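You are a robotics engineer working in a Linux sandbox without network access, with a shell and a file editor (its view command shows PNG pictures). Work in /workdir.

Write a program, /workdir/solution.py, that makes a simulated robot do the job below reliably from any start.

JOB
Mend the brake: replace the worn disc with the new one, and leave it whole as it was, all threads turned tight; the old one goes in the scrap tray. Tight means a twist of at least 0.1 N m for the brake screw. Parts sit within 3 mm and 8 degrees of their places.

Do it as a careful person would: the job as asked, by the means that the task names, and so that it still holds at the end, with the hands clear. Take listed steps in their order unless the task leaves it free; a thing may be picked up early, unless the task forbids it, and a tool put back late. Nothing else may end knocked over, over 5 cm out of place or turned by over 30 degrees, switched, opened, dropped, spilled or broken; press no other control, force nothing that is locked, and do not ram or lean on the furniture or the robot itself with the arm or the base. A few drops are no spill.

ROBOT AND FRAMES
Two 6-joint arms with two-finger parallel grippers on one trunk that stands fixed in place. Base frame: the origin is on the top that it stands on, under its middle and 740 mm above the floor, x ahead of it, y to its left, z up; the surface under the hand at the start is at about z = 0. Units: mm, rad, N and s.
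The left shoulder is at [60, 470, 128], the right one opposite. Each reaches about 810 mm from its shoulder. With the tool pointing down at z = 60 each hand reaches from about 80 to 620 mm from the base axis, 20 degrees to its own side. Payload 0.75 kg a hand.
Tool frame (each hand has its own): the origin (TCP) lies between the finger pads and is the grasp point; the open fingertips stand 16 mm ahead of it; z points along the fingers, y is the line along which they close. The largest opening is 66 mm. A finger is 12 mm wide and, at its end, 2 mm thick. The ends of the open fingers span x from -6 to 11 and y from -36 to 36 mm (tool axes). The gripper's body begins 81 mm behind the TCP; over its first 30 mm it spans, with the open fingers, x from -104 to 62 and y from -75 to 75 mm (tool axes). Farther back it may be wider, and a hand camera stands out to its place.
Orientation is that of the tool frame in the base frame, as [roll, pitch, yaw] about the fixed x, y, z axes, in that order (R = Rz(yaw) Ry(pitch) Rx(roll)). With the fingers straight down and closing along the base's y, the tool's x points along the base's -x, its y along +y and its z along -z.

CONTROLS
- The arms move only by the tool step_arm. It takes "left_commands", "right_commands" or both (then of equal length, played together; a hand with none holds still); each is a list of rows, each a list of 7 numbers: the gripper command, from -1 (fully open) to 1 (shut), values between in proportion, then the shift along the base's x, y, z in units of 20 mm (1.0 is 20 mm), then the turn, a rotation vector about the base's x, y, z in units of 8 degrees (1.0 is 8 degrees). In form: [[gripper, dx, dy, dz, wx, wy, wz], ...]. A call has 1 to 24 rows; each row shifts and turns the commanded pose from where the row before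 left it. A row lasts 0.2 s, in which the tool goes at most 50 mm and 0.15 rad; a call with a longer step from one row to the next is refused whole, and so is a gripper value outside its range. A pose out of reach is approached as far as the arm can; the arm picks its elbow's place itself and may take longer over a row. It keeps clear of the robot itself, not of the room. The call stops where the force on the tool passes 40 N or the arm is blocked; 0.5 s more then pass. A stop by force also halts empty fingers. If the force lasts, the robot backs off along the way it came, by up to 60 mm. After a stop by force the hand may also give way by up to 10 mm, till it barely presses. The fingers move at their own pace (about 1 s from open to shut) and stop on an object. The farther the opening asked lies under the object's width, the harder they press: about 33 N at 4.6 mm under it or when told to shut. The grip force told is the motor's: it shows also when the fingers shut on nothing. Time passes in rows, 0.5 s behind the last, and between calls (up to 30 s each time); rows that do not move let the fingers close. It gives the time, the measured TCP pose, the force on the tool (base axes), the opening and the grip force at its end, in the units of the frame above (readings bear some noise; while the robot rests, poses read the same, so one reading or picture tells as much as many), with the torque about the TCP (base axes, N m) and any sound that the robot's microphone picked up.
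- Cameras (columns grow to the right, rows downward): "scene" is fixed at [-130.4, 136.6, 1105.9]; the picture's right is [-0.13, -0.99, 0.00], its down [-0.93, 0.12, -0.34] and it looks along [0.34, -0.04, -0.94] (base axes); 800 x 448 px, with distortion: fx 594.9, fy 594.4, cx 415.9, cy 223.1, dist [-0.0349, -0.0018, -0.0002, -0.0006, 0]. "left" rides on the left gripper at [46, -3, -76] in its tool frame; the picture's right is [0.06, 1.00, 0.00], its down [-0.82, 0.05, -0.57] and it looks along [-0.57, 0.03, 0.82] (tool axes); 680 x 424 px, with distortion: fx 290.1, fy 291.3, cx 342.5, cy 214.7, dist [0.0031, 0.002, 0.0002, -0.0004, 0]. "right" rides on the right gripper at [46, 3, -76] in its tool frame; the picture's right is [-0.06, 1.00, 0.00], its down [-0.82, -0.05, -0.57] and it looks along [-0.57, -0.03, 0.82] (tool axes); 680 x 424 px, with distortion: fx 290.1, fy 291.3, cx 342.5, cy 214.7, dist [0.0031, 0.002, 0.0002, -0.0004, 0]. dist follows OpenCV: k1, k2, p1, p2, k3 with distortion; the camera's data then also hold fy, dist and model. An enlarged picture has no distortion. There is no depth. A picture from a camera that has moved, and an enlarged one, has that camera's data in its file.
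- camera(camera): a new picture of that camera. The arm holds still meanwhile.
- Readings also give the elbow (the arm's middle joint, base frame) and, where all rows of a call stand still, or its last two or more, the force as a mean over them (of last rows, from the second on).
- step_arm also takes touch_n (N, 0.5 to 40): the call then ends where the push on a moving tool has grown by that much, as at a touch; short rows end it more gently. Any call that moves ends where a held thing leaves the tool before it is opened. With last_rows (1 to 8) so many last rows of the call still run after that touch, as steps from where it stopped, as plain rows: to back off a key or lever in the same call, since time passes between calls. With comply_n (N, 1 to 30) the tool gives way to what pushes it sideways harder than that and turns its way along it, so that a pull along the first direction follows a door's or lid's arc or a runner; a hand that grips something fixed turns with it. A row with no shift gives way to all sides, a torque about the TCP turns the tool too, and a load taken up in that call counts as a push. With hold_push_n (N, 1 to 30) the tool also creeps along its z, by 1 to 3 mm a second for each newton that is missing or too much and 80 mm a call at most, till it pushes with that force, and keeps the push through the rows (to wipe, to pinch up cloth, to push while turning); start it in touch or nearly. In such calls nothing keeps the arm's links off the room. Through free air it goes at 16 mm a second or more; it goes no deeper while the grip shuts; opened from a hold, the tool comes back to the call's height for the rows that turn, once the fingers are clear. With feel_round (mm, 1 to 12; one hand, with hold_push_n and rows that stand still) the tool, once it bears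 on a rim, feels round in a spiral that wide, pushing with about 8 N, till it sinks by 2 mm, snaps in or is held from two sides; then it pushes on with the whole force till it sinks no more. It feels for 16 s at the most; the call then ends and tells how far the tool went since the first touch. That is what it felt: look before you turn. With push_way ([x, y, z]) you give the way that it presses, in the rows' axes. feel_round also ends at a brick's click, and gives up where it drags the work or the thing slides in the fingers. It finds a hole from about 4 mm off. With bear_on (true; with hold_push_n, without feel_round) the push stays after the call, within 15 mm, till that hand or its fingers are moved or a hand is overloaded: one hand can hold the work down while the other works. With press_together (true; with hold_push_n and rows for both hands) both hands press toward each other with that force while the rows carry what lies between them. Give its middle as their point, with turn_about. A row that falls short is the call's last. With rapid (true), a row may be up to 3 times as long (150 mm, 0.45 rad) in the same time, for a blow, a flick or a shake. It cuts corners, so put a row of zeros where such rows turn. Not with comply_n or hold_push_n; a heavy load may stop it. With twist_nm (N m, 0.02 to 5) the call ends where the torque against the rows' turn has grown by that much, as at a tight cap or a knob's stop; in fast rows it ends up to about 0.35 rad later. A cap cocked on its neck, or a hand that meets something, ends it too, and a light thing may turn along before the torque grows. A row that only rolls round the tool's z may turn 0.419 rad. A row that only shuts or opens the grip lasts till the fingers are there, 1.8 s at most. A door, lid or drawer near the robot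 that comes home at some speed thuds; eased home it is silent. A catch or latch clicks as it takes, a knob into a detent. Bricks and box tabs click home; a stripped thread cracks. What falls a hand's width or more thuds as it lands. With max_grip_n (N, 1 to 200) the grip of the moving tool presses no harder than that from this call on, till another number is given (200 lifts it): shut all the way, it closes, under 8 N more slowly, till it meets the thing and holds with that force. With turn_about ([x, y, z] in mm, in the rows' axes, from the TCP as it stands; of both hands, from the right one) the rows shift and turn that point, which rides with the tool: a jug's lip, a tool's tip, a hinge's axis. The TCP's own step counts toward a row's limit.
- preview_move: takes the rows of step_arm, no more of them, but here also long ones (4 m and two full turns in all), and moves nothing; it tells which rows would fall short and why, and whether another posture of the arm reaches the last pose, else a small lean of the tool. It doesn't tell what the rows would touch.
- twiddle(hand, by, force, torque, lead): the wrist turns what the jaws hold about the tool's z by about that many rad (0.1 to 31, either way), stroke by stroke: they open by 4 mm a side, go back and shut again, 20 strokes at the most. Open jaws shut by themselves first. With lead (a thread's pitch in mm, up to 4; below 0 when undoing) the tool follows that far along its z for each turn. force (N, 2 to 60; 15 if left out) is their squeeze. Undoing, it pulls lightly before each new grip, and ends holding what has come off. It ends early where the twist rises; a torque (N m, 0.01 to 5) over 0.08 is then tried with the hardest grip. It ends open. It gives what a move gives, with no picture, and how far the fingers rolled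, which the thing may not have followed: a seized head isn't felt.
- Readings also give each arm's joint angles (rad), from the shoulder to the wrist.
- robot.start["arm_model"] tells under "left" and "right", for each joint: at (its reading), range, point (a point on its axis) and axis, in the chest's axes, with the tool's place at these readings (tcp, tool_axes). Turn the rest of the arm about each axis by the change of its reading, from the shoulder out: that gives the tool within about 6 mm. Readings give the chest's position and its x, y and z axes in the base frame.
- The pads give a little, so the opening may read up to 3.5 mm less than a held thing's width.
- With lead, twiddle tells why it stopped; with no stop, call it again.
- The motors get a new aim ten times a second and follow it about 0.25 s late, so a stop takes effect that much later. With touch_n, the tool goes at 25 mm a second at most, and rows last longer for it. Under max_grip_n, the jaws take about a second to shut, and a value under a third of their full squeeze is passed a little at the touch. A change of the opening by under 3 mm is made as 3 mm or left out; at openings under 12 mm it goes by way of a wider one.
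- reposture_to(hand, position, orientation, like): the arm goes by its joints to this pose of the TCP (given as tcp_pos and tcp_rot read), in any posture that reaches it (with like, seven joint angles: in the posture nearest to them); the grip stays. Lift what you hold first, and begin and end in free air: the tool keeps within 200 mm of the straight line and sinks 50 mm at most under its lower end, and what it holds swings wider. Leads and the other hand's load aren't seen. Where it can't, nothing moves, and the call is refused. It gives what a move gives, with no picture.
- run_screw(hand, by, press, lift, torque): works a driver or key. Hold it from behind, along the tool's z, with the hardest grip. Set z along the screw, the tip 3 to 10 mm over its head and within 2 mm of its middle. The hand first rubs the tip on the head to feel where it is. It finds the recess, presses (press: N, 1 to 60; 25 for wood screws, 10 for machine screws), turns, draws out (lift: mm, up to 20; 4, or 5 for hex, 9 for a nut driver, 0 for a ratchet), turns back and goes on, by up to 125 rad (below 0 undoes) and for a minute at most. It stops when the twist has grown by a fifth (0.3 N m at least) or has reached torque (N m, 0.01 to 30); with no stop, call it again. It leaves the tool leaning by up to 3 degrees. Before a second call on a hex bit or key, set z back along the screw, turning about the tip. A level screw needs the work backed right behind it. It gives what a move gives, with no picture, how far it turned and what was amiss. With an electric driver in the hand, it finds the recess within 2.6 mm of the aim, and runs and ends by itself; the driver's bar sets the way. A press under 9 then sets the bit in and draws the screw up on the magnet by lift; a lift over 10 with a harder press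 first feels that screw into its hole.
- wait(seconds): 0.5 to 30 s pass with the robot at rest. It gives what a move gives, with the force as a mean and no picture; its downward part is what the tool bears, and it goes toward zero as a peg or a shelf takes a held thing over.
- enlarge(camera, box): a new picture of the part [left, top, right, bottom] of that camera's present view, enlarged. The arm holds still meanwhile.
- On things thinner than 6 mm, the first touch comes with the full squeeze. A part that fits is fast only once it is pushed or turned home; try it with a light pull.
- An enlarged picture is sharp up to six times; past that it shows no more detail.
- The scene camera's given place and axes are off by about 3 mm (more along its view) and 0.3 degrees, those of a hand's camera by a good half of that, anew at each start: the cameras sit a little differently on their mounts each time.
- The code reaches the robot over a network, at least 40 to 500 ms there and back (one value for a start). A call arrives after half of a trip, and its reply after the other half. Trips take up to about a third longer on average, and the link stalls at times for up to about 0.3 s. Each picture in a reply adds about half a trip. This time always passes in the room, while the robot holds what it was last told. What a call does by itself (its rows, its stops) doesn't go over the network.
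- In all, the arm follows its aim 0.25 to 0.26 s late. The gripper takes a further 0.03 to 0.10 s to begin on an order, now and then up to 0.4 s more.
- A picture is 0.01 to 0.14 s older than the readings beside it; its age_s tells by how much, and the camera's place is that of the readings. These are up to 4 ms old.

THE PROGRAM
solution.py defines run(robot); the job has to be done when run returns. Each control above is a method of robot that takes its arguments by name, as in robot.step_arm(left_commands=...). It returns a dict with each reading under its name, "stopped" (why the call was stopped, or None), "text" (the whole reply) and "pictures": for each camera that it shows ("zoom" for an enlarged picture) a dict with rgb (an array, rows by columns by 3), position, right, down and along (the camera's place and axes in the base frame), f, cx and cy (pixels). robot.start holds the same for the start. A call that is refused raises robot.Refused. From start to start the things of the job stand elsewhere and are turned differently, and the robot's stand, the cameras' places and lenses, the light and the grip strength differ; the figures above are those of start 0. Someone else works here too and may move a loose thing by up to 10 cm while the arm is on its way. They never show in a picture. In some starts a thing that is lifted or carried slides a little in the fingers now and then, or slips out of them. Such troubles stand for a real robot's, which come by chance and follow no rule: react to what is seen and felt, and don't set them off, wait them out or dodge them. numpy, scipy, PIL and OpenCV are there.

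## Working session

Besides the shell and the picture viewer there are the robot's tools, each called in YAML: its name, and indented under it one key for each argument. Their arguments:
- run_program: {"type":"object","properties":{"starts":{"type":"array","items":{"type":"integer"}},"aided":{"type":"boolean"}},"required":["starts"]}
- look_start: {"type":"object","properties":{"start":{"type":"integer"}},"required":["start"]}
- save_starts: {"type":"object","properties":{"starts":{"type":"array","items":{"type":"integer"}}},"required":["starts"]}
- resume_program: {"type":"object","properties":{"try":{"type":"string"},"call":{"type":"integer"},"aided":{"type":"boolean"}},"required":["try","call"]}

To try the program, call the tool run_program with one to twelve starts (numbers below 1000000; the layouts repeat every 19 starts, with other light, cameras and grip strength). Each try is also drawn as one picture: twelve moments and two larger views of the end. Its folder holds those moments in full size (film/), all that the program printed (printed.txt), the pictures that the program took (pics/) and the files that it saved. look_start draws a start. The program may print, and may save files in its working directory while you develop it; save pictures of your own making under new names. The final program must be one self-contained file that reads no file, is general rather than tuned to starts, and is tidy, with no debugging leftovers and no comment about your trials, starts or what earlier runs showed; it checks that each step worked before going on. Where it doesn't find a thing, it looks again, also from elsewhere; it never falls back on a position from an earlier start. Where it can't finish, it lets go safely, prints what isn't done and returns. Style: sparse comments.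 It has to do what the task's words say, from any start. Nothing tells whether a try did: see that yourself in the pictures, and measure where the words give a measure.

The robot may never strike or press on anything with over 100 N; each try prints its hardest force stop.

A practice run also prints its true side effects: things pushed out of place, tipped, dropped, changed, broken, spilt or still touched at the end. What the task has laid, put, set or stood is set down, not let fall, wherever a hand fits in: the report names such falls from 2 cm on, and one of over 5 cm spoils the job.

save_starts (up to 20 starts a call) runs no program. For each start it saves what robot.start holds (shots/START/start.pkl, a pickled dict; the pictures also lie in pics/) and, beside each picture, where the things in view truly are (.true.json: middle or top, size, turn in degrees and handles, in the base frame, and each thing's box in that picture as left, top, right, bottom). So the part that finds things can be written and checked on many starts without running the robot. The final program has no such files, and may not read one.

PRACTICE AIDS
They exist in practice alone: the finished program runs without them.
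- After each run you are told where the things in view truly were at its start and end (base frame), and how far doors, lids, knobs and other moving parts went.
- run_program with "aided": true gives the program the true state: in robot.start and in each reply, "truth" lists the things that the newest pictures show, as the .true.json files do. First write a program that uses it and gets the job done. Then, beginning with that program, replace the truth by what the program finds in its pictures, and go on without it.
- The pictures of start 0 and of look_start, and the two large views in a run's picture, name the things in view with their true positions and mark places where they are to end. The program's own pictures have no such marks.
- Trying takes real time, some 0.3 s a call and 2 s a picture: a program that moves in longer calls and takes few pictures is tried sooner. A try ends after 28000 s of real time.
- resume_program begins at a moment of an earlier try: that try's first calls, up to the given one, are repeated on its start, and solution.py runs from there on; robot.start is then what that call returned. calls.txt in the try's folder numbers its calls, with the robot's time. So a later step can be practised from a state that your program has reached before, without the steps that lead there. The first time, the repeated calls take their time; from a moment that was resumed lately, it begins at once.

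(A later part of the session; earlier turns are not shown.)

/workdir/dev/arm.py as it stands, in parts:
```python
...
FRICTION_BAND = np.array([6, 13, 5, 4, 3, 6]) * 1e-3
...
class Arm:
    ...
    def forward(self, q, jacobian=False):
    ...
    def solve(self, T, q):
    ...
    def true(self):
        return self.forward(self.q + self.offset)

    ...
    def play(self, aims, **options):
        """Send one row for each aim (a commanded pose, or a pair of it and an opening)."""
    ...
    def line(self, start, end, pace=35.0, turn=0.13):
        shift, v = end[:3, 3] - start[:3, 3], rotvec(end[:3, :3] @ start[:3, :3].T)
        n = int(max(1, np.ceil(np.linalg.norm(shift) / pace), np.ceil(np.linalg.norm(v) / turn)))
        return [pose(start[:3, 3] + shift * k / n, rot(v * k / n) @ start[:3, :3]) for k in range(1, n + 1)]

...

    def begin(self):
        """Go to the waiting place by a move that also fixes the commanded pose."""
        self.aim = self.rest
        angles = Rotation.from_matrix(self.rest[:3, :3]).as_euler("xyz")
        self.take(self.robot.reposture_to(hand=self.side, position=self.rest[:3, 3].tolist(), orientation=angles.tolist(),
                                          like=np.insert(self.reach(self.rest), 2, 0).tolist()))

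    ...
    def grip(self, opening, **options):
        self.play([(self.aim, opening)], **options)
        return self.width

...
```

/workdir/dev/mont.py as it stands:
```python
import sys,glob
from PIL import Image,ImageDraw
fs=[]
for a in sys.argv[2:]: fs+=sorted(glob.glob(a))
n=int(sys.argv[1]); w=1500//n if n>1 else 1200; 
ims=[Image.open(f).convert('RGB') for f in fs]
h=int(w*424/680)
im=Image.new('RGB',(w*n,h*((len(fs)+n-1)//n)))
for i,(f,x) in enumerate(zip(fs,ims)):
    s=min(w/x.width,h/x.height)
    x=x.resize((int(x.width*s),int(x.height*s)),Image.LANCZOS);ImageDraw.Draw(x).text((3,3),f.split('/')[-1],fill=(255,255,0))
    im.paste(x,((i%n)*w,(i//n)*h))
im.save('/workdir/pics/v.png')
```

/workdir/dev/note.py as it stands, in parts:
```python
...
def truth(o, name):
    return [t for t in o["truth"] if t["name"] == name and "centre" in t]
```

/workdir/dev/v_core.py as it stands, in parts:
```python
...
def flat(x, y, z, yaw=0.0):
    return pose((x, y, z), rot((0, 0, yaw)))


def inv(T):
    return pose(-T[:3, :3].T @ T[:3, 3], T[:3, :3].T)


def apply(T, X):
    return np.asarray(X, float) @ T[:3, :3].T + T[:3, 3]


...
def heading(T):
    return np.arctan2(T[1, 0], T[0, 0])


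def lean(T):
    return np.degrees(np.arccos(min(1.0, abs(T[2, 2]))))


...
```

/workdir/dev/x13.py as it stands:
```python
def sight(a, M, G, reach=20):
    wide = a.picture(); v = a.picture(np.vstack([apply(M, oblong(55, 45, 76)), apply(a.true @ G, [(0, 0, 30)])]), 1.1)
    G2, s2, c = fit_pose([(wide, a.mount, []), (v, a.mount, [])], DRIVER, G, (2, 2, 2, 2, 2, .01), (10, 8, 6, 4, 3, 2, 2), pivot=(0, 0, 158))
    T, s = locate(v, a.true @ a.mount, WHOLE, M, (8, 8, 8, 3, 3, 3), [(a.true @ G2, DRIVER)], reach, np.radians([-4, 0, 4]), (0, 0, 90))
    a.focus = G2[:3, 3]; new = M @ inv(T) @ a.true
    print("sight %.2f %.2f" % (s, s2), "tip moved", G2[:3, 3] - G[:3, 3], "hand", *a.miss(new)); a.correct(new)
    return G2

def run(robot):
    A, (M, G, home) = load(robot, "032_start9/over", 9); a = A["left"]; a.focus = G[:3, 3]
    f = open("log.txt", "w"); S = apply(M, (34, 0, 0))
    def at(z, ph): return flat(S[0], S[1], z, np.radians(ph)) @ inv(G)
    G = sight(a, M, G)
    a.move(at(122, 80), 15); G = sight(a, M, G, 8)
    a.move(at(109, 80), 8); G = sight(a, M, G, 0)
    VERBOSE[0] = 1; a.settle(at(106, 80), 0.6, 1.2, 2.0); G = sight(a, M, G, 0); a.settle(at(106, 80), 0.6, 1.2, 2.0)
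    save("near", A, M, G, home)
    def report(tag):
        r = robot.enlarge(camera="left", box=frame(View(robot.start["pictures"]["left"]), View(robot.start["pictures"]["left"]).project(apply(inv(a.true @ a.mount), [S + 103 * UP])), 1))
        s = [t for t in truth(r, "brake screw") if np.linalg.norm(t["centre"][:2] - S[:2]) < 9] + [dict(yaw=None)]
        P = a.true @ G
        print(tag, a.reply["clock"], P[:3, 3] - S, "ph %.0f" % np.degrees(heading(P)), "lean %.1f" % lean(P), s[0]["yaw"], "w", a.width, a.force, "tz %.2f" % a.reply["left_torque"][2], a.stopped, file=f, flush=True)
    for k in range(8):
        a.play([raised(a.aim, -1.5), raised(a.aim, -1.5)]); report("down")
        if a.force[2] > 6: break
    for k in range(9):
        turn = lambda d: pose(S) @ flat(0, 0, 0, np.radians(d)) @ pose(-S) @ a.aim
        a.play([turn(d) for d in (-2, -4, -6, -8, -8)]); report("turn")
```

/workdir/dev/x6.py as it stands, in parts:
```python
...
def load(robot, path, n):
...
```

resume_program:
  try: "032_start9"
  call: 25
  aided: true

```text
start 9: the program ran to its end; ended at 77 s after 46 calls; force stops 0; side effects: br driver is still touched; picture: runs/033_start9/film.png
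truly, at the start (base frame, mm): joint motor middle [171.0, -14.0, 52.0], turned -129.0 degrees; new disc middle [82.0, 196.0, 13.0], turned 149.0 degrees; pressure plate middle [171.0, -14.0, 88.0], turned -129.0 degrees; green magnet housing middle [171.0, -14.0, 102.0], turned -129.0 degrees; brake screw middle [192.0, 13.0, 96.0], turned -129.0 degrees; brake screw middle [149.0, -40.0, 96.0], turned -129.0 degrees; worn disc middle [171.0, -14.0, 80.0], turned -129.0 degrees; scrap tray top [132.0, -247.0, 4.0], turned -94.0 degrees; brake leaflet middle [446.0, -2.0, 133.0], turned -82.0 degrees; scrap tray middle [132.0, -247.0, 15.0], turned -94.0 degrees; cross screwdriver middle [224.0, 246.0, 24.0], turned -85.0 degrees; repair board middle [145.0, 239.0, 9.0], turned -85.0 degrees
truly, at the end (base frame, mm): joint motor middle [171.0, -14.0, 52.0], turned -129.0 degrees; new disc middle [82.0, 196.0, 13.0], turned 149.0 degrees; pressure plate middle [171.0, -14.0, 88.0], turned -129.0 degrees; green magnet housing middle [171.0, -14.0, 102.0], turned -129.0 degrees; brake screw middle [192.0, 13.0, 96.0], turned -129.0 degrees; brake screw middle [149.0, -40.0, 96.0], turned -159.0 degrees; worn disc middle [171.0, -14.0, 80.0], turned -129.0 degrees; scrap tray top [132.0, -247.0, 4.0], turned -94.0 degrees; cross screwdriver middle [155.0, -43.0, 203.0], turned 50.0 degrees; scrap tray middle [132.0, -247.0, 15.0], turned -94.0 degrees; brake leaflet middle [446.0, -2.0, 133.0], turned -82.0 degrees; repair board middle [145.0, 239.0, 9.0], turned -85.0 degrees
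sight 0.83 0.69 tip moved [-0.16  0.21 -0.46] hand [ 1.85 -2.61 -2.39] [-1.05 -1.99  0.06]
sight 0.90 0.70 tip moved [ 0.01 -0.1   0.01] hand [-0.79 -1.16  1.06] [-0.26 -0.32  0.01]
sight 0.72 0.74 tip moved [ 0.01 -0.02  0.08] hand [ 0.47 -0.36  3.23] [-0.03  0.    0.26]
   settle 1 [ 0.06  0.3  -0.63] [-0.43 -0.68 -0.1 ] bias [ -0.15 -10.11  -9.13   2.76   1.07   3.94]
sight 0.91 0.71 tip moved [-0.72 -0.49 -1.91] hand [-0.36 -0.2  -2.79] [-0.2   0.04 -0.21]
   settle 1 [ 0.2  -0.53  1.16] [-0.67 -0.65  0.2 ] bias [  0.27 -12.31  -8.87   5.12  -0.19   2.05]
saved near at 12
```

```bash
cd /workdir && cat runs/033_start9/log.txt; python3 dev/mont.py 5 $(ls runs/033_start9/pics/*zoom.png | tail -15)
```

```text
down 47.6 [  0.15  -0.16 105.57] ph 80 lean 0.7 -129.0 w 32.5 [ 3.4 -6.   0.1] tz 0.05 None
down 49.1 [  0.11  -0.23 105.39] ph 80 lean 0.5 -129.0 w 32.5 [ 2.7 -6.8  0.5] tz 0.08 None
down 50.6 [  0.1   -0.18 105.1 ] ph 80 lean 0.5 -129.0 w 32.5 [ 1.7 -5.8  0.1] tz 0.04 None
down 52.1 [  0.28  -0.23 105.29] ph 80 lean 0.5 -129.0 w 32.5 [ 2.5 -4.2  1.5] tz 0.01 None
down 53.6 [  0.04  -0.61 105.19] ph 80 lean 0.5 -129.0 w 32.3 [ 2.  -3.5  1. ] tz 0.01 None
down 55.0 [ -0.11  -1.08 105.  ] ph 80 lean 0.6 -129.0 w 32.3 [ 0.8 -2.8  2. ] tz -0.01 None
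down 56.5 [ -0.21  -0.86 104.43] ph 80 lean 0.6 -129.0 w 32.3 [ 1.4 -2.8  1.7] tz -0.04 None
down 57.9 [ -0.37  -0.57 103.28] ph 80 lean 0.7 -129.0 w 32.3 [ 2.  -2.8  3.9] tz 0.04 None
turn 60.0 [ -0.37  -0.27 104.02] ph 72 lean 0.7 -129.0 w 32.3 [-2.7  3.9  0.6] tz 0.13 None
turn 62.2 [ -2.14  -4.09 104.9 ] ph 64 lean 1.2 -129.0 w 32.3 [-2.5  5.   1.8] tz 0.06 None
turn 64.3 [ -4.26  -6.63 105.66] ph 56 lean 1.3 -129.0 w 32.3 [-3.7  4.7  0.7] tz 0.12 None
turn 66.3 [ -7.05  -9.5  105.31] ph 48 lean 1.4 -129.0 w 32.3 [-4.   4.6  0.1] tz 0.11 None
turn 68.4 [ -9.37 -10.99 106.1 ] ph 40 lean 1.7 -129.0 w 32.2 [-5.4  6.4 -0.2] tz 0.05 None
turn 70.4 [-11.   -11.83 106.91] ph 32 lean 1.9 -135.0 w 32.2 [-4.9  7.9 -0.2] tz 0.16 None
turn 72.5 [-11.86 -12.14 107.57] ph 24 lean 2.4 -143.0 w 32.2 [-5.  10.1 -0.6] tz 0.19 None
turn 74.5 [-11.1  -13.08 108.56] ph 16 lean 2.3 -151.0 w 32.3 [-6.8 11.  -1.6] tz 0.18 None
turn 76.7 [-12.95 -14.86 110.22] ph 8 lean 3.1 -159.0 w 32.5 [ 2.9 -1.7  2.4] tz 0.20 None
```

View /workdir/pics/v.png

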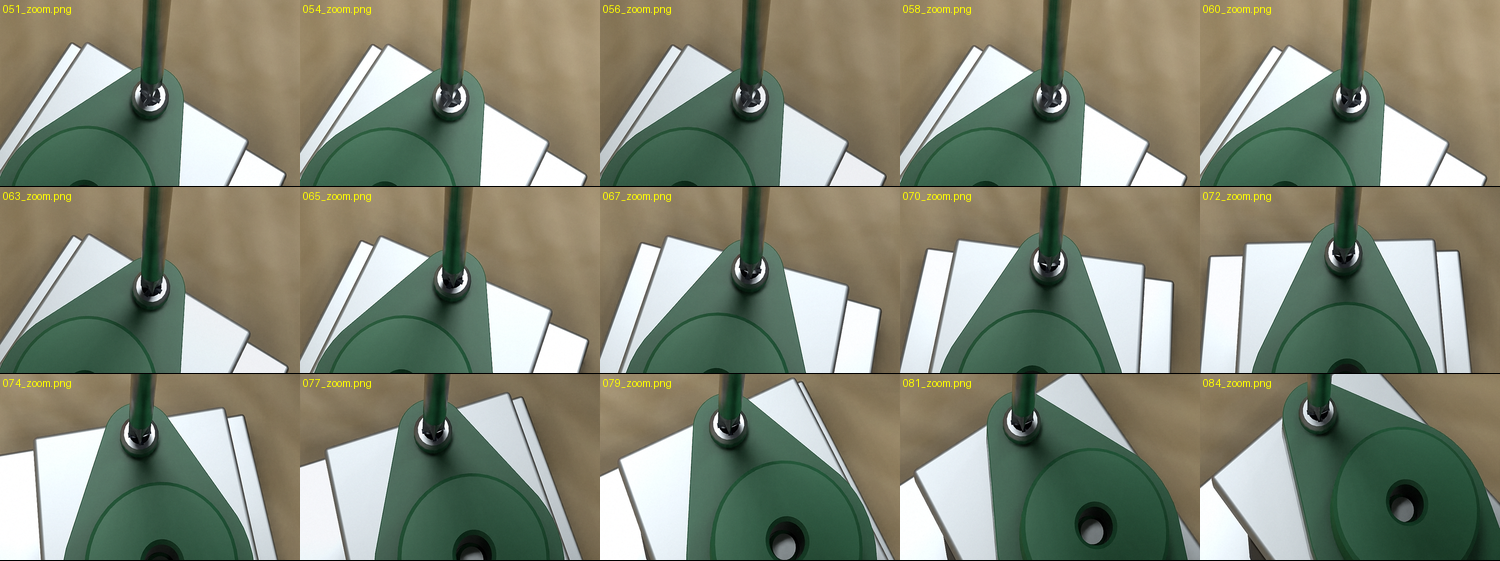

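```bash
cd /workdir && python3 - <<'E'
s=open('dev/arm.py').read()
s=s.replace('''    def begin(self''','''    def follow(self, poses, **options):
        """Go through close-set poses, leading each joint across its friction band."""
        aims, last = [self.aim], self.q + self.offset
        start = last
        for T in poses:
            q = self.solve(T, last)
            lead = FRICTION_BAND * np.clip((q - last) / 0.004, -1, 1) * 0.7
            aims += self.line(aims[-1], self.forward(q - self.offset + self.bias + lead))
            last = q
        return self.play(aims[1:] + aims[-1:], **options)

    def begin(self''',1).replace("        start = last\n","")
open('dev/arm.py','w').write(s)
s=open('dev/x13.py').read()
s=s[:s.index('def run')]+'''
def run(robot):
    A, (M, G, home) = load(robot, "033_start9/near", 9); a = A["left"]; a.focus = G[:3, 3]
    f = open("log.txt", "w"); S = apply(M, (34, 0, 0)); state = dict(G=G, ph=80)
    def at(z, ph): return flat(S[0], S[1], z, np.radians(ph)) @ inv(state["G"])
    def report(tag):
        state["G"] = sight(a, M, state["G"], 6)
        r = robot.camera(camera="left")
        s = [t for t in truth(r, "brake screw") if np.linalg.norm(t["centre"][:2] - S[:2]) < 9] + [dict(yaw=None)]
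        P = a.true @ state["G"]; tq = np.array(a.reply["left_torque"]) + np.cross(a.true[:3, 3] - P[:3, 3], a.force) / 1000
        print(tag, a.reply["clock"], P[:3, 3] - S, "ph %.0f" % np.degrees(heading(P)), "lean %.1f" % lean(P), s[0]["yaw"], "w", a.width, a.reply["left_grasp_force"], a.force, "tz %.2f" % tq[2], apply(state["G"], (0, 0, 158)), a.stopped, file=f, flush=True)
    def swing(to, z, tag, step=14):
        while state["ph"] != to:
            nxt = state["ph"] + np.clip(to - state["ph"], -step, step)
            a.follow([at(z, p) for p in np.linspace(state["ph"], nxt, 6)[1:]]); state["ph"] = nxt; report(tag)
    a.follow([at(z, 80) for z in (104, 102, 100, 98, 96, 94)]); report("down")
    swing(10, 94, "fwd")
    for k in range(2):
        a.follow([at(99, 10), at(99, 13)]); state["ph"] = 13; a.grip(0, max_grip_n=3); report("weak")
        swing(55, 99, "back"); a.grip(0, max_grip_n=200); report("firm")
        swing(10, 94, "fwd", 15)
'''
open('dev/x13.py','w').write(s)
E
cat dev/v_core.py dev/arm.py dev/note.py dev/models.py dev/screw.py dev/x6.py dev/x13.py > solution.py; sed -i 's/    print("sight/    0 and print("sight/; s/\*a.miss(new)); a.correct(new)/*a.miss(new))\n    a.correct(new)/' solution.py
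```

```text
(no output)
```

resume_program:
  try: "033_start9"
  call: 12
  aided: true

```text
start 9: the program ran to its end; ended at 93 s after 91 calls; force stops 1, the hardest at 43 N; side effects: none; picture: runs/034_start9/film.png
truly, at the start (base frame, mm): joint motor middle [171.0, -14.0, 52.0], turned -129.0 degrees; new disc middle [82.0, 196.0, 13.0], turned 149.0 degrees; pressure plate middle [171.0, -14.0, 88.0], turned -129.0 degrees; green magnet housing middle [171.0, -14.0, 102.0], turned -129.0 degrees; brake screw middle [192.0, 13.0, 96.0], turned -129.0 degrees; brake screw middle [149.0, -40.0, 96.0], turned -129.0 degrees; worn disc middle [171.0, -14.0, 80.0], turned -129.0 degrees; scrap tray top [132.0, -247.0, 4.0], turned -94.0 degrees; brake leaflet middle [446.0, -2.0, 133.0], turned -82.0 degrees; scrap tray middle [132.0, -247.0, 15.0], turned -94.0 degrees; cross screwdriver middle [224.0, 246.0, 24.0], turned -85.0 degrees; repair board middle [145.0, 239.0, 9.0], turned -85.0 degrees
truly, at the end (base frame, mm): joint motor middle [171.0, -14.0, 52.0], turned -129.0 degrees; new disc middle [82.0, 196.0, 13.0], turned 149.0 degrees; pressure plate middle [171.0, -14.0, 88.0], turned -129.0 degrees; green magnet housing middle [171.0, -14.0, 102.0], turned -129.0 degrees; brake screw middle [192.0, 13.0, 96.0], turned -129.0 degrees; brake screw middle [149.0, -40.0, 96.0], turned -129.0 degrees; worn disc middle [171.0, -14.0, 80.0], turned -129.0 degrees; scrap tray top [132.0, -247.0, 4.0], turned -94.0 degrees; brake leaflet middle [446.0, -2.0, 133.0], turned -82.0 degrees; scrap tray middle [132.0, -247.0, 15.0], turned -94.0 degrees; repair board middle [145.0, 239.0, 9.0], turned -85.0 degrees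; cross screwdriver middle [225.0, 246.0, 24.0], turned -84.0 degrees
   !! 23.1 stopped in row 7 (left hand): the force on the tool passed its limit at 43 N (the readings are from after the stop); the commanded pose is now the measured one ['stops so far: 1, the hardest at 43 N']
   !! 29.7 None ['stops so far: 1, the hardest at 43 N']
   !! 31.1 None ['stops so far: 1, the hardest at 43 N']
   !! 34.1 None ['stops so far: 1, the hardest at 43 N']
   !! 37.2 None ['stops so far: 1, the hardest at 43 N']
   !! 40.3 None ['stops so far: 1, the hardest at 43 N']
   !! 43.4 None ['stops so far: 1, the hardest at 43 N']
   !! 45.9 None ['stops so far: 1, the hardest at 43 N']
   !! 46.9 None ['stops so far: 1, the hardest at 43 N']
   !! 49.9 None ['stops so far: 1, the hardest at 43 N']
   !! 53.2 None ['stops so far: 1, the hardest at 43 N']
   !! 56.3 None ['stops so far: 1, the hardest at 43 N']
   !! 58.3 None ['stops so far: 1, the hardest at 43 N']
   !! 61.6 None ['stops so far: 1, the hardest at 43 N']
   !! 64.6 None ['stops so far: 1, the hardest at 43 N']
   !! 67.7 None ['stops so far: 1, the hardest at 43 N']
   !! 70.3 None ['stops so far: 1, the hardest at 43 N']
   !! 71.2 None ['stops so far: 1, the hardest at 43 N']
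   !! 74.3 None ['stops so far: 1, the hardest at 43 N']
   !! 77.3 None ['stops so far: 1, the hardest at 43 N']
   !! 80.3 None ['stops so far: 1, the hardest at 43 N']
   !! 82.4 None ['stops so far: 1, the hardest at 43 N']
   !! 85.4 None ['stops so far: 1, the hardest at 43 N']
   !! 88.5 None ['stops so far: 1, the hardest at 43 N']
   !! 91.6 None ['stops so far: 1, the hardest at 43 N']
```

```bash
cd /workdir && cat runs/034_start9/log.txt
```

```text
down 23.1 [ 71.92 199.18  33.23] ph -126 lean 88.3 -129.0 w 0.1 0.4 [-1.2  0.6  1.6] tz 0.19 [-0.54 -1.42 11.77] stopped in row 7 (left hand): the force on the tool passed its limit at 43 N (the readings are from after the stop); the commanded pose is now the measured one
fwd 31.1 [-3.16  5.49 90.54] ph 65 lean 1.2 -129.0 w 0.0 0.1 [-3.6  4.5 -0.1] tz 0.21 [-0.9  -0.97 12.49] None
fwd 34.1 [ 3.59 -4.94 90.7 ] ph 52 lean 1.2 -129.0 w 0.0 0.0 [-3.6  4.1 -0.6] tz 0.19 [-0.71 -1.39 12.67] None
fwd 37.2 [10.47 -5.76 89.83] ph 42 lean 1.2 -129.0 w 0.0 0.0 [-4.1  6.2 -1.1] tz 0.16 [-0.54 -1.46 13.33] None
fwd 40.3 [-0.47 -0.39 98.06] ph 24 lean 1.9 -129.0 w 0.0 0.0 [-6.   9.5 -1.8] tz 0.16 [-0.85 -0.66 13.65] None
fwd 43.4 [ -6.46   0.94 100.25] ph 5 lean 0.5 -129.0 w 0.0 0.0 [-6.3  8.  -0.7] tz 0.18 [-0.6  -0.61 14.32] None
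weak 46.9 [ 7.49  1.08 88.66] ph 13 lean 1.5 -129.0 w 0.0 0.1 [ 5.5  -7.71 -0.83] tz -0.13 [-0.99 -1.4  13.07] None
back 49.9 [ 8.46 -2.   91.85] ph 22 lean 0.9 -129.0 w 0.0 0.0 [ 6.7 -8.4 -0.8] tz -0.17 [-1.23 -1.63 12.75] None
back 53.2 [ 5.46  7.69 95.51] ph 41 lean 2.7 -129.0 w 0.0 0.0 [ 5.  -6.2 -0.4] tz -0.11 [-1.28 -1.   12.74] None
back 56.3 [11.9   0.73 96.88] ph 59 lean 0.6 -129.0 w 0.0 0.1 [ 4.6 -5.7 -1.5] tz -0.21 [-1.69 -0.84 12.93] None
firm 58.3 [13.94  4.92 90.95] ph 59 lean 1.2 -129.0 w 0.0 0.0 [ 3.69 -4.03 -1.91] tz -0.17 [-2.17 -0.53 12.67] None
fwd 61.6 [ 4.63  4.49 89.2 ] ph 43 lean 0.6 -129.0 w 0.0 0.1 [-3.7  6.  -0.9] tz 0.19 [-2.19 -0.94 12.77] None
fwd 64.6 [ 3.07  8.2  90.36] ph 24 lean 1.6 -129.0 w 0.0 0.0 [-4.9  8.3 -1.5] tz 0.22 [-1.9  -1.92 12.9 ] None
fwd 67.7 [ 8.98  1.57 88.34] ph 6 lean 1.5 -129.0 w 0.0 0.2 [-6.8 11.4 -2.4] tz 0.21 [-2.09 -1.58 12.6 ] None
weak 71.2 [ -0.49   6.4  100.49] ph 17 lean 2.1 -129.0 w 0.0 0.0 [ 5.5  -9.42  0.33] tz -0.09 [-2.15 -1.62 11.79] None
back 74.3 [-0.81  1.41 97.56] ph 26 lean 0.7 -129.0 w 0.0 0.1 [ 6.  -7.6  0.1] tz -0.13 [-2.53 -1.42 11.68] None
back 77.3 [ 7.61 -2.36 97.83] ph 45 lean 0.4 -129.0 w 0.0 0.0 [ 5.  -6.9 -0.4] tz -0.13 [-3.28 -1.2  11.78] None
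back 80.3 [ 6.3   3.25 96.82] ph 54 lean 0.6 -129.0 w 0.0 0.1 [ 3.1 -6.  -0.8] tz -0.16 [-3.48 -0.72 11.69] None
firm 82.4 [ 4.2   5.04 97.35] ph 49 lean 1.2 -129.0 w 0.0 0.0 [ 3.89 -5.61 -0.58] tz -0.20 [-3.6  -0.76 11.81] None
fwd 85.4 [-0.3  -0.08 93.9 ] ph 40 lean 0.7 -129.0 w 0.0 0.0 [-4.3  5.7 -1.2] tz 0.15 [-3.56 -0.81 12.08] None
fwd 88.5 [-4.78  2.56 95.95] ph 29 lean 0.5 -129.0 w 0.0 0.0 [-4.6  6.9 -1.4] tz 0.12 [-3.32 -1.3  12.18] None
fwd 91.6 [ 7.13 10.37 88.11] ph 10 lean 2.6 -129.0 w 0.0 0.0 [-6.8 11.8 -2.5] tz 0.15 [-3.72 -1.58 11.48] None
```

```bash
cd /workdir; ls; ls dev; wc -l dev/*.py
```

```text
dev
pics
runs
shots
solution.py
start0
X9.npy
arm.py
dv.py
lay.py
layouts.pkl
models.py
mont.py
note.py
screw.py
t1.py
t10.py
t11.py
t12.py
t13.py
t14.py
t15.py
t16.py
t2.py
t3.py
t4.py
t5.py
t6.py
t7.py
t8.py
t9.py
v_core.py
x1.py
x10.py
x11.py
x12.py
x13.py
x2.py
x3.py
x4.py
x5.py
x6.py
x7.py
x8.py
x9.py
x_lib.py
  284 dev/arm.py
   81 dev/dv.py
   10 dev/lay.py
   37 dev/models.py
   13 dev/mont.py
   17 dev/note.py
   64 dev/screw.py
    9 dev/t1.py
   13 dev/t10.py
   38 dev/t11.py
    9 dev/t12.py
   15 dev/t13.py
   22 dev/t14.py
   13 dev/t15.py
   12 dev/t16.py
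   33 dev/t2.py
   10 dev/t3.py
   14 dev/t4.py
   30 dev/t5.py
   36 dev/t6.py
   17 dev/t7.py
   20 dev/t8.py
    8 dev/t9.py
  376 dev/v_core.py
   30 dev/x1.py
   13 dev/x10.py
   33 dev/x11.py
   21 dev/x12.py
   29 dev/x13.py
   36 dev/x2.py
   33 dev/x3.py
   26 dev/x4.py
   25 dev/x5.py
   51 dev/x6.py
   28 dev/x7.py
   28 dev/x8.py
   21 dev/x9.py
   46 dev/x_lib.py
 1601 total
```

```bash
cd /workdir; cat dev/v_core.py
```

```text
import cv2
import numpy as np
from scipy.spatial import ConvexHull
from scipy.spatial.transform import Rotation

# ---------------------------------------------------------------- geometry

UP = np.array([0.0, 0.0, 1.0])


def pose(p=(0, 0, 0), R=None):
    T = np.eye(4)
    T[:3, 3] = p
    if R is not None:
        T[:3, :3] = R
    return T


def rot(v):
    return Rotation.from_rotvec(v).as_matrix()


def rotvec(R):
    return Rotation.from_matrix(R[:3, :3]).as_rotvec()


def flat(x, y, z, yaw=0.0):
    return pose((x, y, z), rot((0, 0, yaw)))


def inv(T):
    return pose(-T[:3, :3].T @ T[:3, 3], T[:3, :3].T)


def apply(T, X):
    return np.asarray(X, float) @ T[:3, :3].T + T[:3, 3]


def unit(v):
    return v / (np.linalg.norm(v, axis=-1, keepdims=True) + 1e-12)


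def wrap(a, period=2 * np.pi):
    return (a + period / 2) % period - period / 2


def raised(T, by):
    return pose(by * UP) @ T


def backed(T, by):
    return T @ pose(-by * UP)


def rolled(T, by):
    return T @ flat(0, 0, 0, by)


def heading(T):
    return np.arctan2(T[1, 0], T[0, 0])


def lean(T):
    return np.degrees(np.arccos(min(1.0, abs(T[2, 2]))))


# ---------------------------------------------------------------- shapes


def circle(r, z, x=0.0, y=0.0, n=48):
    a = np.arange(n) * 2 * np.pi / n
    return np.c_[x + r * np.cos(a), y + r * np.sin(a), np.full(n, z)]


def oblong(a, b, z):
    return np.array([[a, b, z], [-a, b, z], [-a, -b, z], [a, -b, z]], float)


class Solid:
    """A convex piece: it gives an outline and hides what lies behind it."""

    def __init__(self, name, points, weight=1.0):
        hull = ConvexHull(np.vstack(points))
        self.name, self.weight = name, weight
        self.points = hull.points[hull.vertices]
        self.planes = np.unique(hull.equations.round(5), axis=0)

    def outline(self, eye_T):
        P = apply(eye_T, self.points)
        if P[:, 2].min() < 3:
            return None
        flat_points = (P[:, :2] / P[:, 2:] * 1000).astype(np.float32)
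        order = cv2.convexHull(flat_points, returnPoints=False).ravel()
        return self.points[np.r_[order, order[0]]]

    def hides(self, eye, X, grow):
        a = self.planes[:, :3] @ eye + self.planes[:, 3] - grow
        b = (X - eye) @ self.planes[:, :3].T
        t = -a / np.where(np.abs(b) < 1e-9, 1e-9, b)
        enter = np.where(b < 0, t, 0).max(1)
        leave = np.where(b >= 0, t, 9).min(1)
        return (enter < leave) & (enter < 1 - (2 * max(grow, 0) + 0.3) / np.linalg.norm(X - eye, axis=1))


class Rim:
    """An edge drawn on a body, closed unless told otherwise."""

    def __init__(self, name, points, weight=1.0, closed=True):
        self.name, self.weight = name, weight
        self.points = np.vstack([points, points[:1]]) if closed else np.array(points, float)

    def outline(self, eye_T):
        return self.points if apply(eye_T, self.points)[:, 2].min() > 3 else None


class Contour:
    """One side of the outline of a body that is turned about z; profile holds (height, radius)."""

    def __init__(self, profile, side, weight=1.0):
        z, r = np.array(profile, float).T
        self.z = np.linspace(z[0], z[-1], 40)
        self.r = np.interp(self.z, z, r)
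        self.slope = np.gradient(self.r, self.z)
        self.side, self.weight = side, weight

    def outline(self, eye_T):
        eye = inv(eye_T)[:3, 3]
        cos = (self.r - self.slope * (self.z - eye[2])) / np.hypot(*eye[:2])
        a = np.arctan2(eye[1], eye[0]) + self.side * np.arccos(np.clip(cos, -1, 1))
        points = np.c_[self.r * np.cos(a), self.r * np.sin(a), self.z]
        points = points[(np.abs(cos) < 1) & (apply(eye_T, points)[:, 2] > 10)]
        return points if len(points) > 2 else None


def drum(name, r, z0, z1, x=0.0, bevel=0.0, weight=1.0, n=48):
    return Solid(name, [circle(r - c, z, x, n=n) for c, z in
                        ((0, z0), (0, z1 - bevel), (bevel, z1))], weight)


def slab(name, a, b, z0, z1, bevel=0.0, weight=1.0):
    return Solid(name, [oblong(a - c, b - c, z) for c, z in
                        ((bevel, z0), (0, z0 + bevel), (0, z1 - bevel), (bevel, z1))], weight)


def lozenge(z, less=0.0):
    return np.vstack([circle(25 - less, z, n=64), circle(10 - less, z, 34), circle(10 - less, z, -34)])


# ---------------------------------------------------------------- pictures


class View:
    """A picture with its lens; T is the camera's pose as the robot gives it."""

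    def __init__(self, pic):
        self.rgb = np.ascontiguousarray(pic["rgb"][..., :3]).astype(np.uint8)
        self.h, self.w = self.rgb.shape[:2]
        self.f = np.array([pic["f"], pic.get("fy", pic["f"])], float)
        self.c = np.array([pic["cx"], pic["cy"]], float)
        self.dist = np.array(pic.get("dist", np.zeros(5)), float)
        axes = np.c_[pic["right"], pic["down"], pic["along"]]
        self.T = pose(pic["position"], Rotation.from_matrix(axes).as_matrix())
        self.tone = cv2.GaussianBlur(np.sqrt(self.rgb.astype(np.float32) * 255 + 800), (0, 0), 0.7)
        self.blind = np.zeros((self.h, self.w), np.uint8)

    def project(self, P):
        P = np.atleast_2d(P)
        x, y = (P[:, :2] / np.maximum(P[:, 2:], 1e-3)).T
        k1, k2, p1, p2, k3 = self.dist
        r = np.minimum(x * x + y * y, 3.0)
        s = 1 + r * (k1 + r * (k2 + r * k3))
        return np.c_[x * s + 2 * p1 * x * y + p2 * (r + 2 * x * x),
                     y * s + p1 * (r + 2 * y * y) + 2 * p2 * x * y] * self.f + self.c

    def rays(self, uv):
        uv = np.atleast_2d(uv).astype(float)
        P = np.c_[(uv - self.c) / self.f, np.ones(len(uv))]
        for _ in range(5):
            P[:, :2] += (uv - self.project(P)) / self.f
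        return P

    def on_level(self, uv, z, T=None):
        T = self.T if T is None else T
        d = self.rays(uv) @ T[:3, :3].T
        return T[:3, 3] + d * ((z - T[2, 3]) / np.minimum(d[:, 2], -1e-3))[:, None]

    def inside(self, uv, margin=0):
        ok = np.all((uv >= margin) & (uv <= np.array([self.w, self.h]) - 1 - margin), axis=1)
        at = uv[ok].round().astype(int)
        ok[ok] = self.blind[at[:, 1], at[:, 0]] == 0
        return ok

    def sample(self, image, uv):
        maps = uv.astype(np.float32).reshape(len(uv), -1, 2)
        out = cv2.remap(image, maps, None, cv2.INTER_LINEAR, borderMode=cv2.BORDER_REPLICATE)
        return out.reshape(uv.shape[:-1] + image.shape[2:])


def edge_points(view, T, body, others=(), gap=6.0):
    """Visible points on the edges of a body at pose T in the camera's frame."""
    X, D, owner = [], [], []
    for i, piece in enumerate(body):
        loop = piece.outline(T) if piece.weight else None
        if loop is None:
            continue
        P = apply(T, loop)
        step = np.linalg.norm(np.diff(P[:, :2] / P[:, 2:], axis=0), axis=1) * view.f[0]
        run = np.r_[0, np.cumsum(step)]
        n = int(np.clip(run[-1] / gap, 12, 260))
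        at = (np.arange(n) + 0.5) * run[-1] / n
        k = np.searchsorted(run, at) - 1
        d = loop[k + 1] - loop[k]
        X.append(loop[k] + d * ((at - run[k]) / step[k])[:, None])
        D.append(unit(d))
        owner.append(np.full(n, i))
    if not X:
        return np.zeros((0, 3)), np.zeros((0, 2)), np.zeros((0, 2)), np.zeros(0, int)
    X, D, owner = np.vstack(X), np.vstack(D), np.concatenate(owner)
    uv = view.project(apply(T, X))
    keep = view.inside(uv, 4)
    for To, pieces, grow in [(T, body, -0.15)] + [(To, b, 0.6) for To, b in others]:
        eye, Xo = inv(To)[:3, 3], apply(inv(To) @ T, X)
        for i, piece in enumerate(pieces):
            if isinstance(piece, Solid) and keep.any():
                test = keep & ((owner != i) | (pieces is not body))
                keep[test] = ~piece.hides(eye, Xo[test], grow)
    X, D, owner, uv = X[keep], D[keep], owner[keep], uv[keep]
    t = unit(view.project(apply(T, X + 0.05 * D)) - uv)
    return X, uv, np.c_[t[:, 1], -t[:, 0]], owner


def edge_profiles(view, uv, normal, reach):
    """Edge strength at half-pixel steps along each normal."""
    s = np.arange(-2 * reach - 2, 2 * reach + 3) * 0.5
    along = np.c_[-normal[:, 1], normal[:, 0]]
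    line = uv[:, None] + s[None, :, None] * normal[:, None]
    tone = sum(view.sample(view.tone, line + k * along[:, None]) for k in (-1.5, 0, 1.5)) / 3
    change = tone[:, 2:] - tone[:, :-2]
    grey = change.mean(2, keepdims=True)
    return s[1:-1], np.sqrt((grey ** 2).sum(2) + 3 * ((change - grey) ** 2).sum(2))


def nearest_edges(view, uv, normal, reach):
    s, g = edge_profiles(view, uv, normal, int(np.ceil(reach)))
    mid = g[:, 1:-1]
    peak = (mid >= g[:, :-2]) & (mid > g[:, 2:])
    merit = peak * mid / (mid + 12) * np.exp(-0.5 * (s[1:-1] / (0.7 * reach)) ** 2)
    k, rows = merit.argmax(1) + 1, np.arange(len(uv))
    a, b, c = g[rows, k - 1], g[rows, k], g[rows, k + 1]
    offset = s[k] + 0.25 * (a - c) / np.minimum(a - 2 * b + c, -1e-6)
    return offset, np.where(merit.max(1) > 0, b, 0.0)


def fit_pose(views, body, T0, spread, reaches=(6, 4, 3, 2, 2), prior=None, pivot=(0, 0, 0)):
    """Refine a body's pose on its edges.

    views: (view, camera pose, other bodies) in one frame, which is also that of T0.
    spread: how far (mm, degrees; the body's axes) the pose may lie from the prior.
    Gives the pose, the share of edge points that match, and their count.
    """
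    T, prior = T0.copy(), T0 if prior is None else prior
    pivot = np.array(pivot, float)
    hold = 1 / np.r_[spread[:3], np.radians(spread[3:])] ** 2
    share, count = 0.0, 0
    for reach in reaches:
        rows = []
        for view, C, others in views:
            Tc = inv(C) @ T
            X, uv, normal, owner = edge_points(view, Tc, body, [(inv(C) @ To, b) for To, b in others])
            if len(X):
                offset, strength = nearest_edges(view, uv, normal, reach)
                trust = np.array([p.weight for p in body])[owner] * np.clip((strength - 1.5) / 6, 0, 1)
                rows.append((view, C, X, uv + offset[:, None] * normal, normal, trust, owner))
        if not rows:
            return T, 0.0, 0
        for _ in range(4):
            J, r = [], []
            for view, C, X, found, normal, _, _ in rows:
                Tc = inv(C) @ T
                P = apply(Tc, X)
                r.append(((found - view.project(P)) * normal).sum(1))
                nf = normal * view.f / P[:, 2:]
                g = np.c_[nf, -(nf * P[:, :2]).sum(1) / P[:, 2]] @ Tc[:3, :3]
                J.append(np.c_[g, np.cross(X - pivot, g)])
            J, r, trust = np.vstack(J), np.concatenate(r), np.concatenate([x[5] for x in rows])
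            w = trust / (1 + (r / max(0.5, reach / 4)) ** 2) ** 2 * 0.5
            E = inv(T) @ prior
            back = np.r_[apply(E, pivot) - pivot, rotvec(E)]
            d = np.linalg.solve(J.T @ (J * w[:, None]) + np.diag(hold), J.T @ (w * r) + hold * back)
            R = rot(d[3:])
            T = T @ pose(d[:3] + pivot - R @ pivot, R)
        good = (np.abs(r) < 1.0) & (trust > 0.05)
        share, count = good.mean(), int(good.sum())
        fit_pose.last = rows, r, J, w  # DEV
    return T, share, count


def edge_maps(view, shrink, border):
    """For eight directions, how clearly an edge runs across each place."""
    tone = cv2.resize(view.tone, None, fx=1 / shrink, fy=1 / shrink, interpolation=cv2.INTER_AREA)
    blind = cv2.resize(view.blind, tone.shape[1::-1], interpolation=cv2.INTER_NEAREST) > 0
    gx, gy = cv2.Sobel(tone, cv2.CV_32F, 1, 0) / 8, cv2.Sobel(tone, cv2.CV_32F, 0, 1) / 8
    xx, xy, yy = (gx * gx).sum(2), (gx * gy).sum(2), (gy * gy).sum(2)
    maps = []
    for a in np.arange(8) * np.pi / 8:
        power = xx * np.cos(a) ** 2 + xy * np.sin(2 * a) + yy * np.sin(a) ** 2
        clear = (power / (xx + yy + 1e-3)) ** 3 * power / (power + 40)
        clear[blind] = 0.15
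        maps.append(np.pad(cv2.GaussianBlur(clear.astype(np.float32), (0, 0), 0.7), border, constant_values=0.15))
    return maps


def search_pose(view, C, body, T0, others, reach, turns, pivot, keep=3):
    """The likeliest poses of a body within reach (mm) of T0, turned about its z by one of turns."""
    centre = apply(inv(C) @ T0, pivot)
    scale = view.f[0] / centre[2]
    shrink = max(1.0, scale / 1.1)
    n = int(min(80, reach * scale / shrink + 2))
    maps, found = edge_maps(view, shrink, n + 1), []
    rest = [(inv(C) @ To, b) for To, b in others]
    for turn in turns:
        for depth in np.arange(-(reach // 14), reach // 14 + 1) * 9:
            T = pose(unit(centre) * depth) @ inv(C) @ rolled(T0, turn)
            _, uv, normal, owner = edge_points(view, T, body, rest, 2.5 * shrink)
            weights = np.array([piece.weight for piece in body])[owner]
            bins = (np.arctan2(normal[:, 1], normal[:, 0]) * 8 / np.pi).round().astype(int) % 8
            score = np.zeros((2 * n + 1, 2 * n + 1), np.float32)
            for (u, v), k, w in zip(((uv + 0.5) / shrink).astype(int) + 1, bins, weights):
                score += w * maps[k][v:v + 2 * n + 1, u:u + 2 * n + 1]
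            for _ in range(2):
                _, best, _, at = cv2.minMaxLoc(score)
                shift = np.r_[(np.array(at) - n) * shrink / view.f * apply(T, pivot)[2], 0]
                found.append((best / (weights.sum() + 10), C @ pose(shift) @ T))
                cv2.circle(score, at, 4, 0, -1)
    return [T for _, T in sorted(found, key=lambda f: -f[0])[:keep]]


def locate(view, C, body, T0, spread, others=(), reach=0, turns=(0,), pivot=(0, 0, 0)):
    """Search for a body near T0 and fit it: its pose, and the share of its edges that match."""
    px = view.f[0] / apply(inv(C) @ T0, pivot)[2]
    steps = [r for r in (24, 16, 11, 8, 6) if r < 2.5 * px] + [4, 3, 2, 2]
    starts = [T0] + (search_pose(view, C, body, T0, others, reach, turns, pivot) if reach else [])
    fits = [fit_pose([(view, C, others)], body, T, spread, steps, pivot=pivot) for T in starts]
    T, share, count = max(fits, key=lambda fit: fit[1] * fit[2] ** 0.3)
    return T, share * min(1.0, count / 30)


def silhouette(view, T, body):
    mask = np.zeros((view.h, view.w), np.uint8)
    for piece in body:
        loop = piece.outline(T) if isinstance(piece, Solid) else None
        if loop is not None:
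            uv = np.clip(view.project(apply(T, loop)), -4000, 4000)
            cv2.fillConvexPoly(mask, (uv * 16).round().astype(np.int32), 1, shift=4)
    return mask


def colour_mask(view, kind):
    r, g, b = cv2.GaussianBlur(view.rgb, (0, 0), 0.8).astype(np.float32).transpose(2, 0, 1) + 4
    if kind == "green":
        mask = (g > 1.35 * r) & (g > 1.12 * b) & (g > 20)
    elif kind == "red":
        mask = (r > 2.1 * g) & (r > 2.1 * b) & (r > 35)
    else:
        mask = (r > 1.45 * g) & (r > 2.1 * b) & (g > 1.15 * b) & (r > 35)
    return mask.astype(np.uint8) * (view.blind == 0)


def level_moments(view, C, mask, z):
    v, u = np.nonzero(mask)
    step = max(1, len(u) // 6000)
    X = view.on_level(np.c_[u, v][::step], z, C)
    w = np.linalg.norm(X - C[:3, 3], axis=1) ** 3
    mean = np.average(X[:, :2], 0, w)
    cov = np.cov((X[:, :2] - mean).T, aweights=w)
    return mean, 0.5 * np.arctan2(2 * cov[0, 1], cov[0, 0] - cov[1, 1])
```

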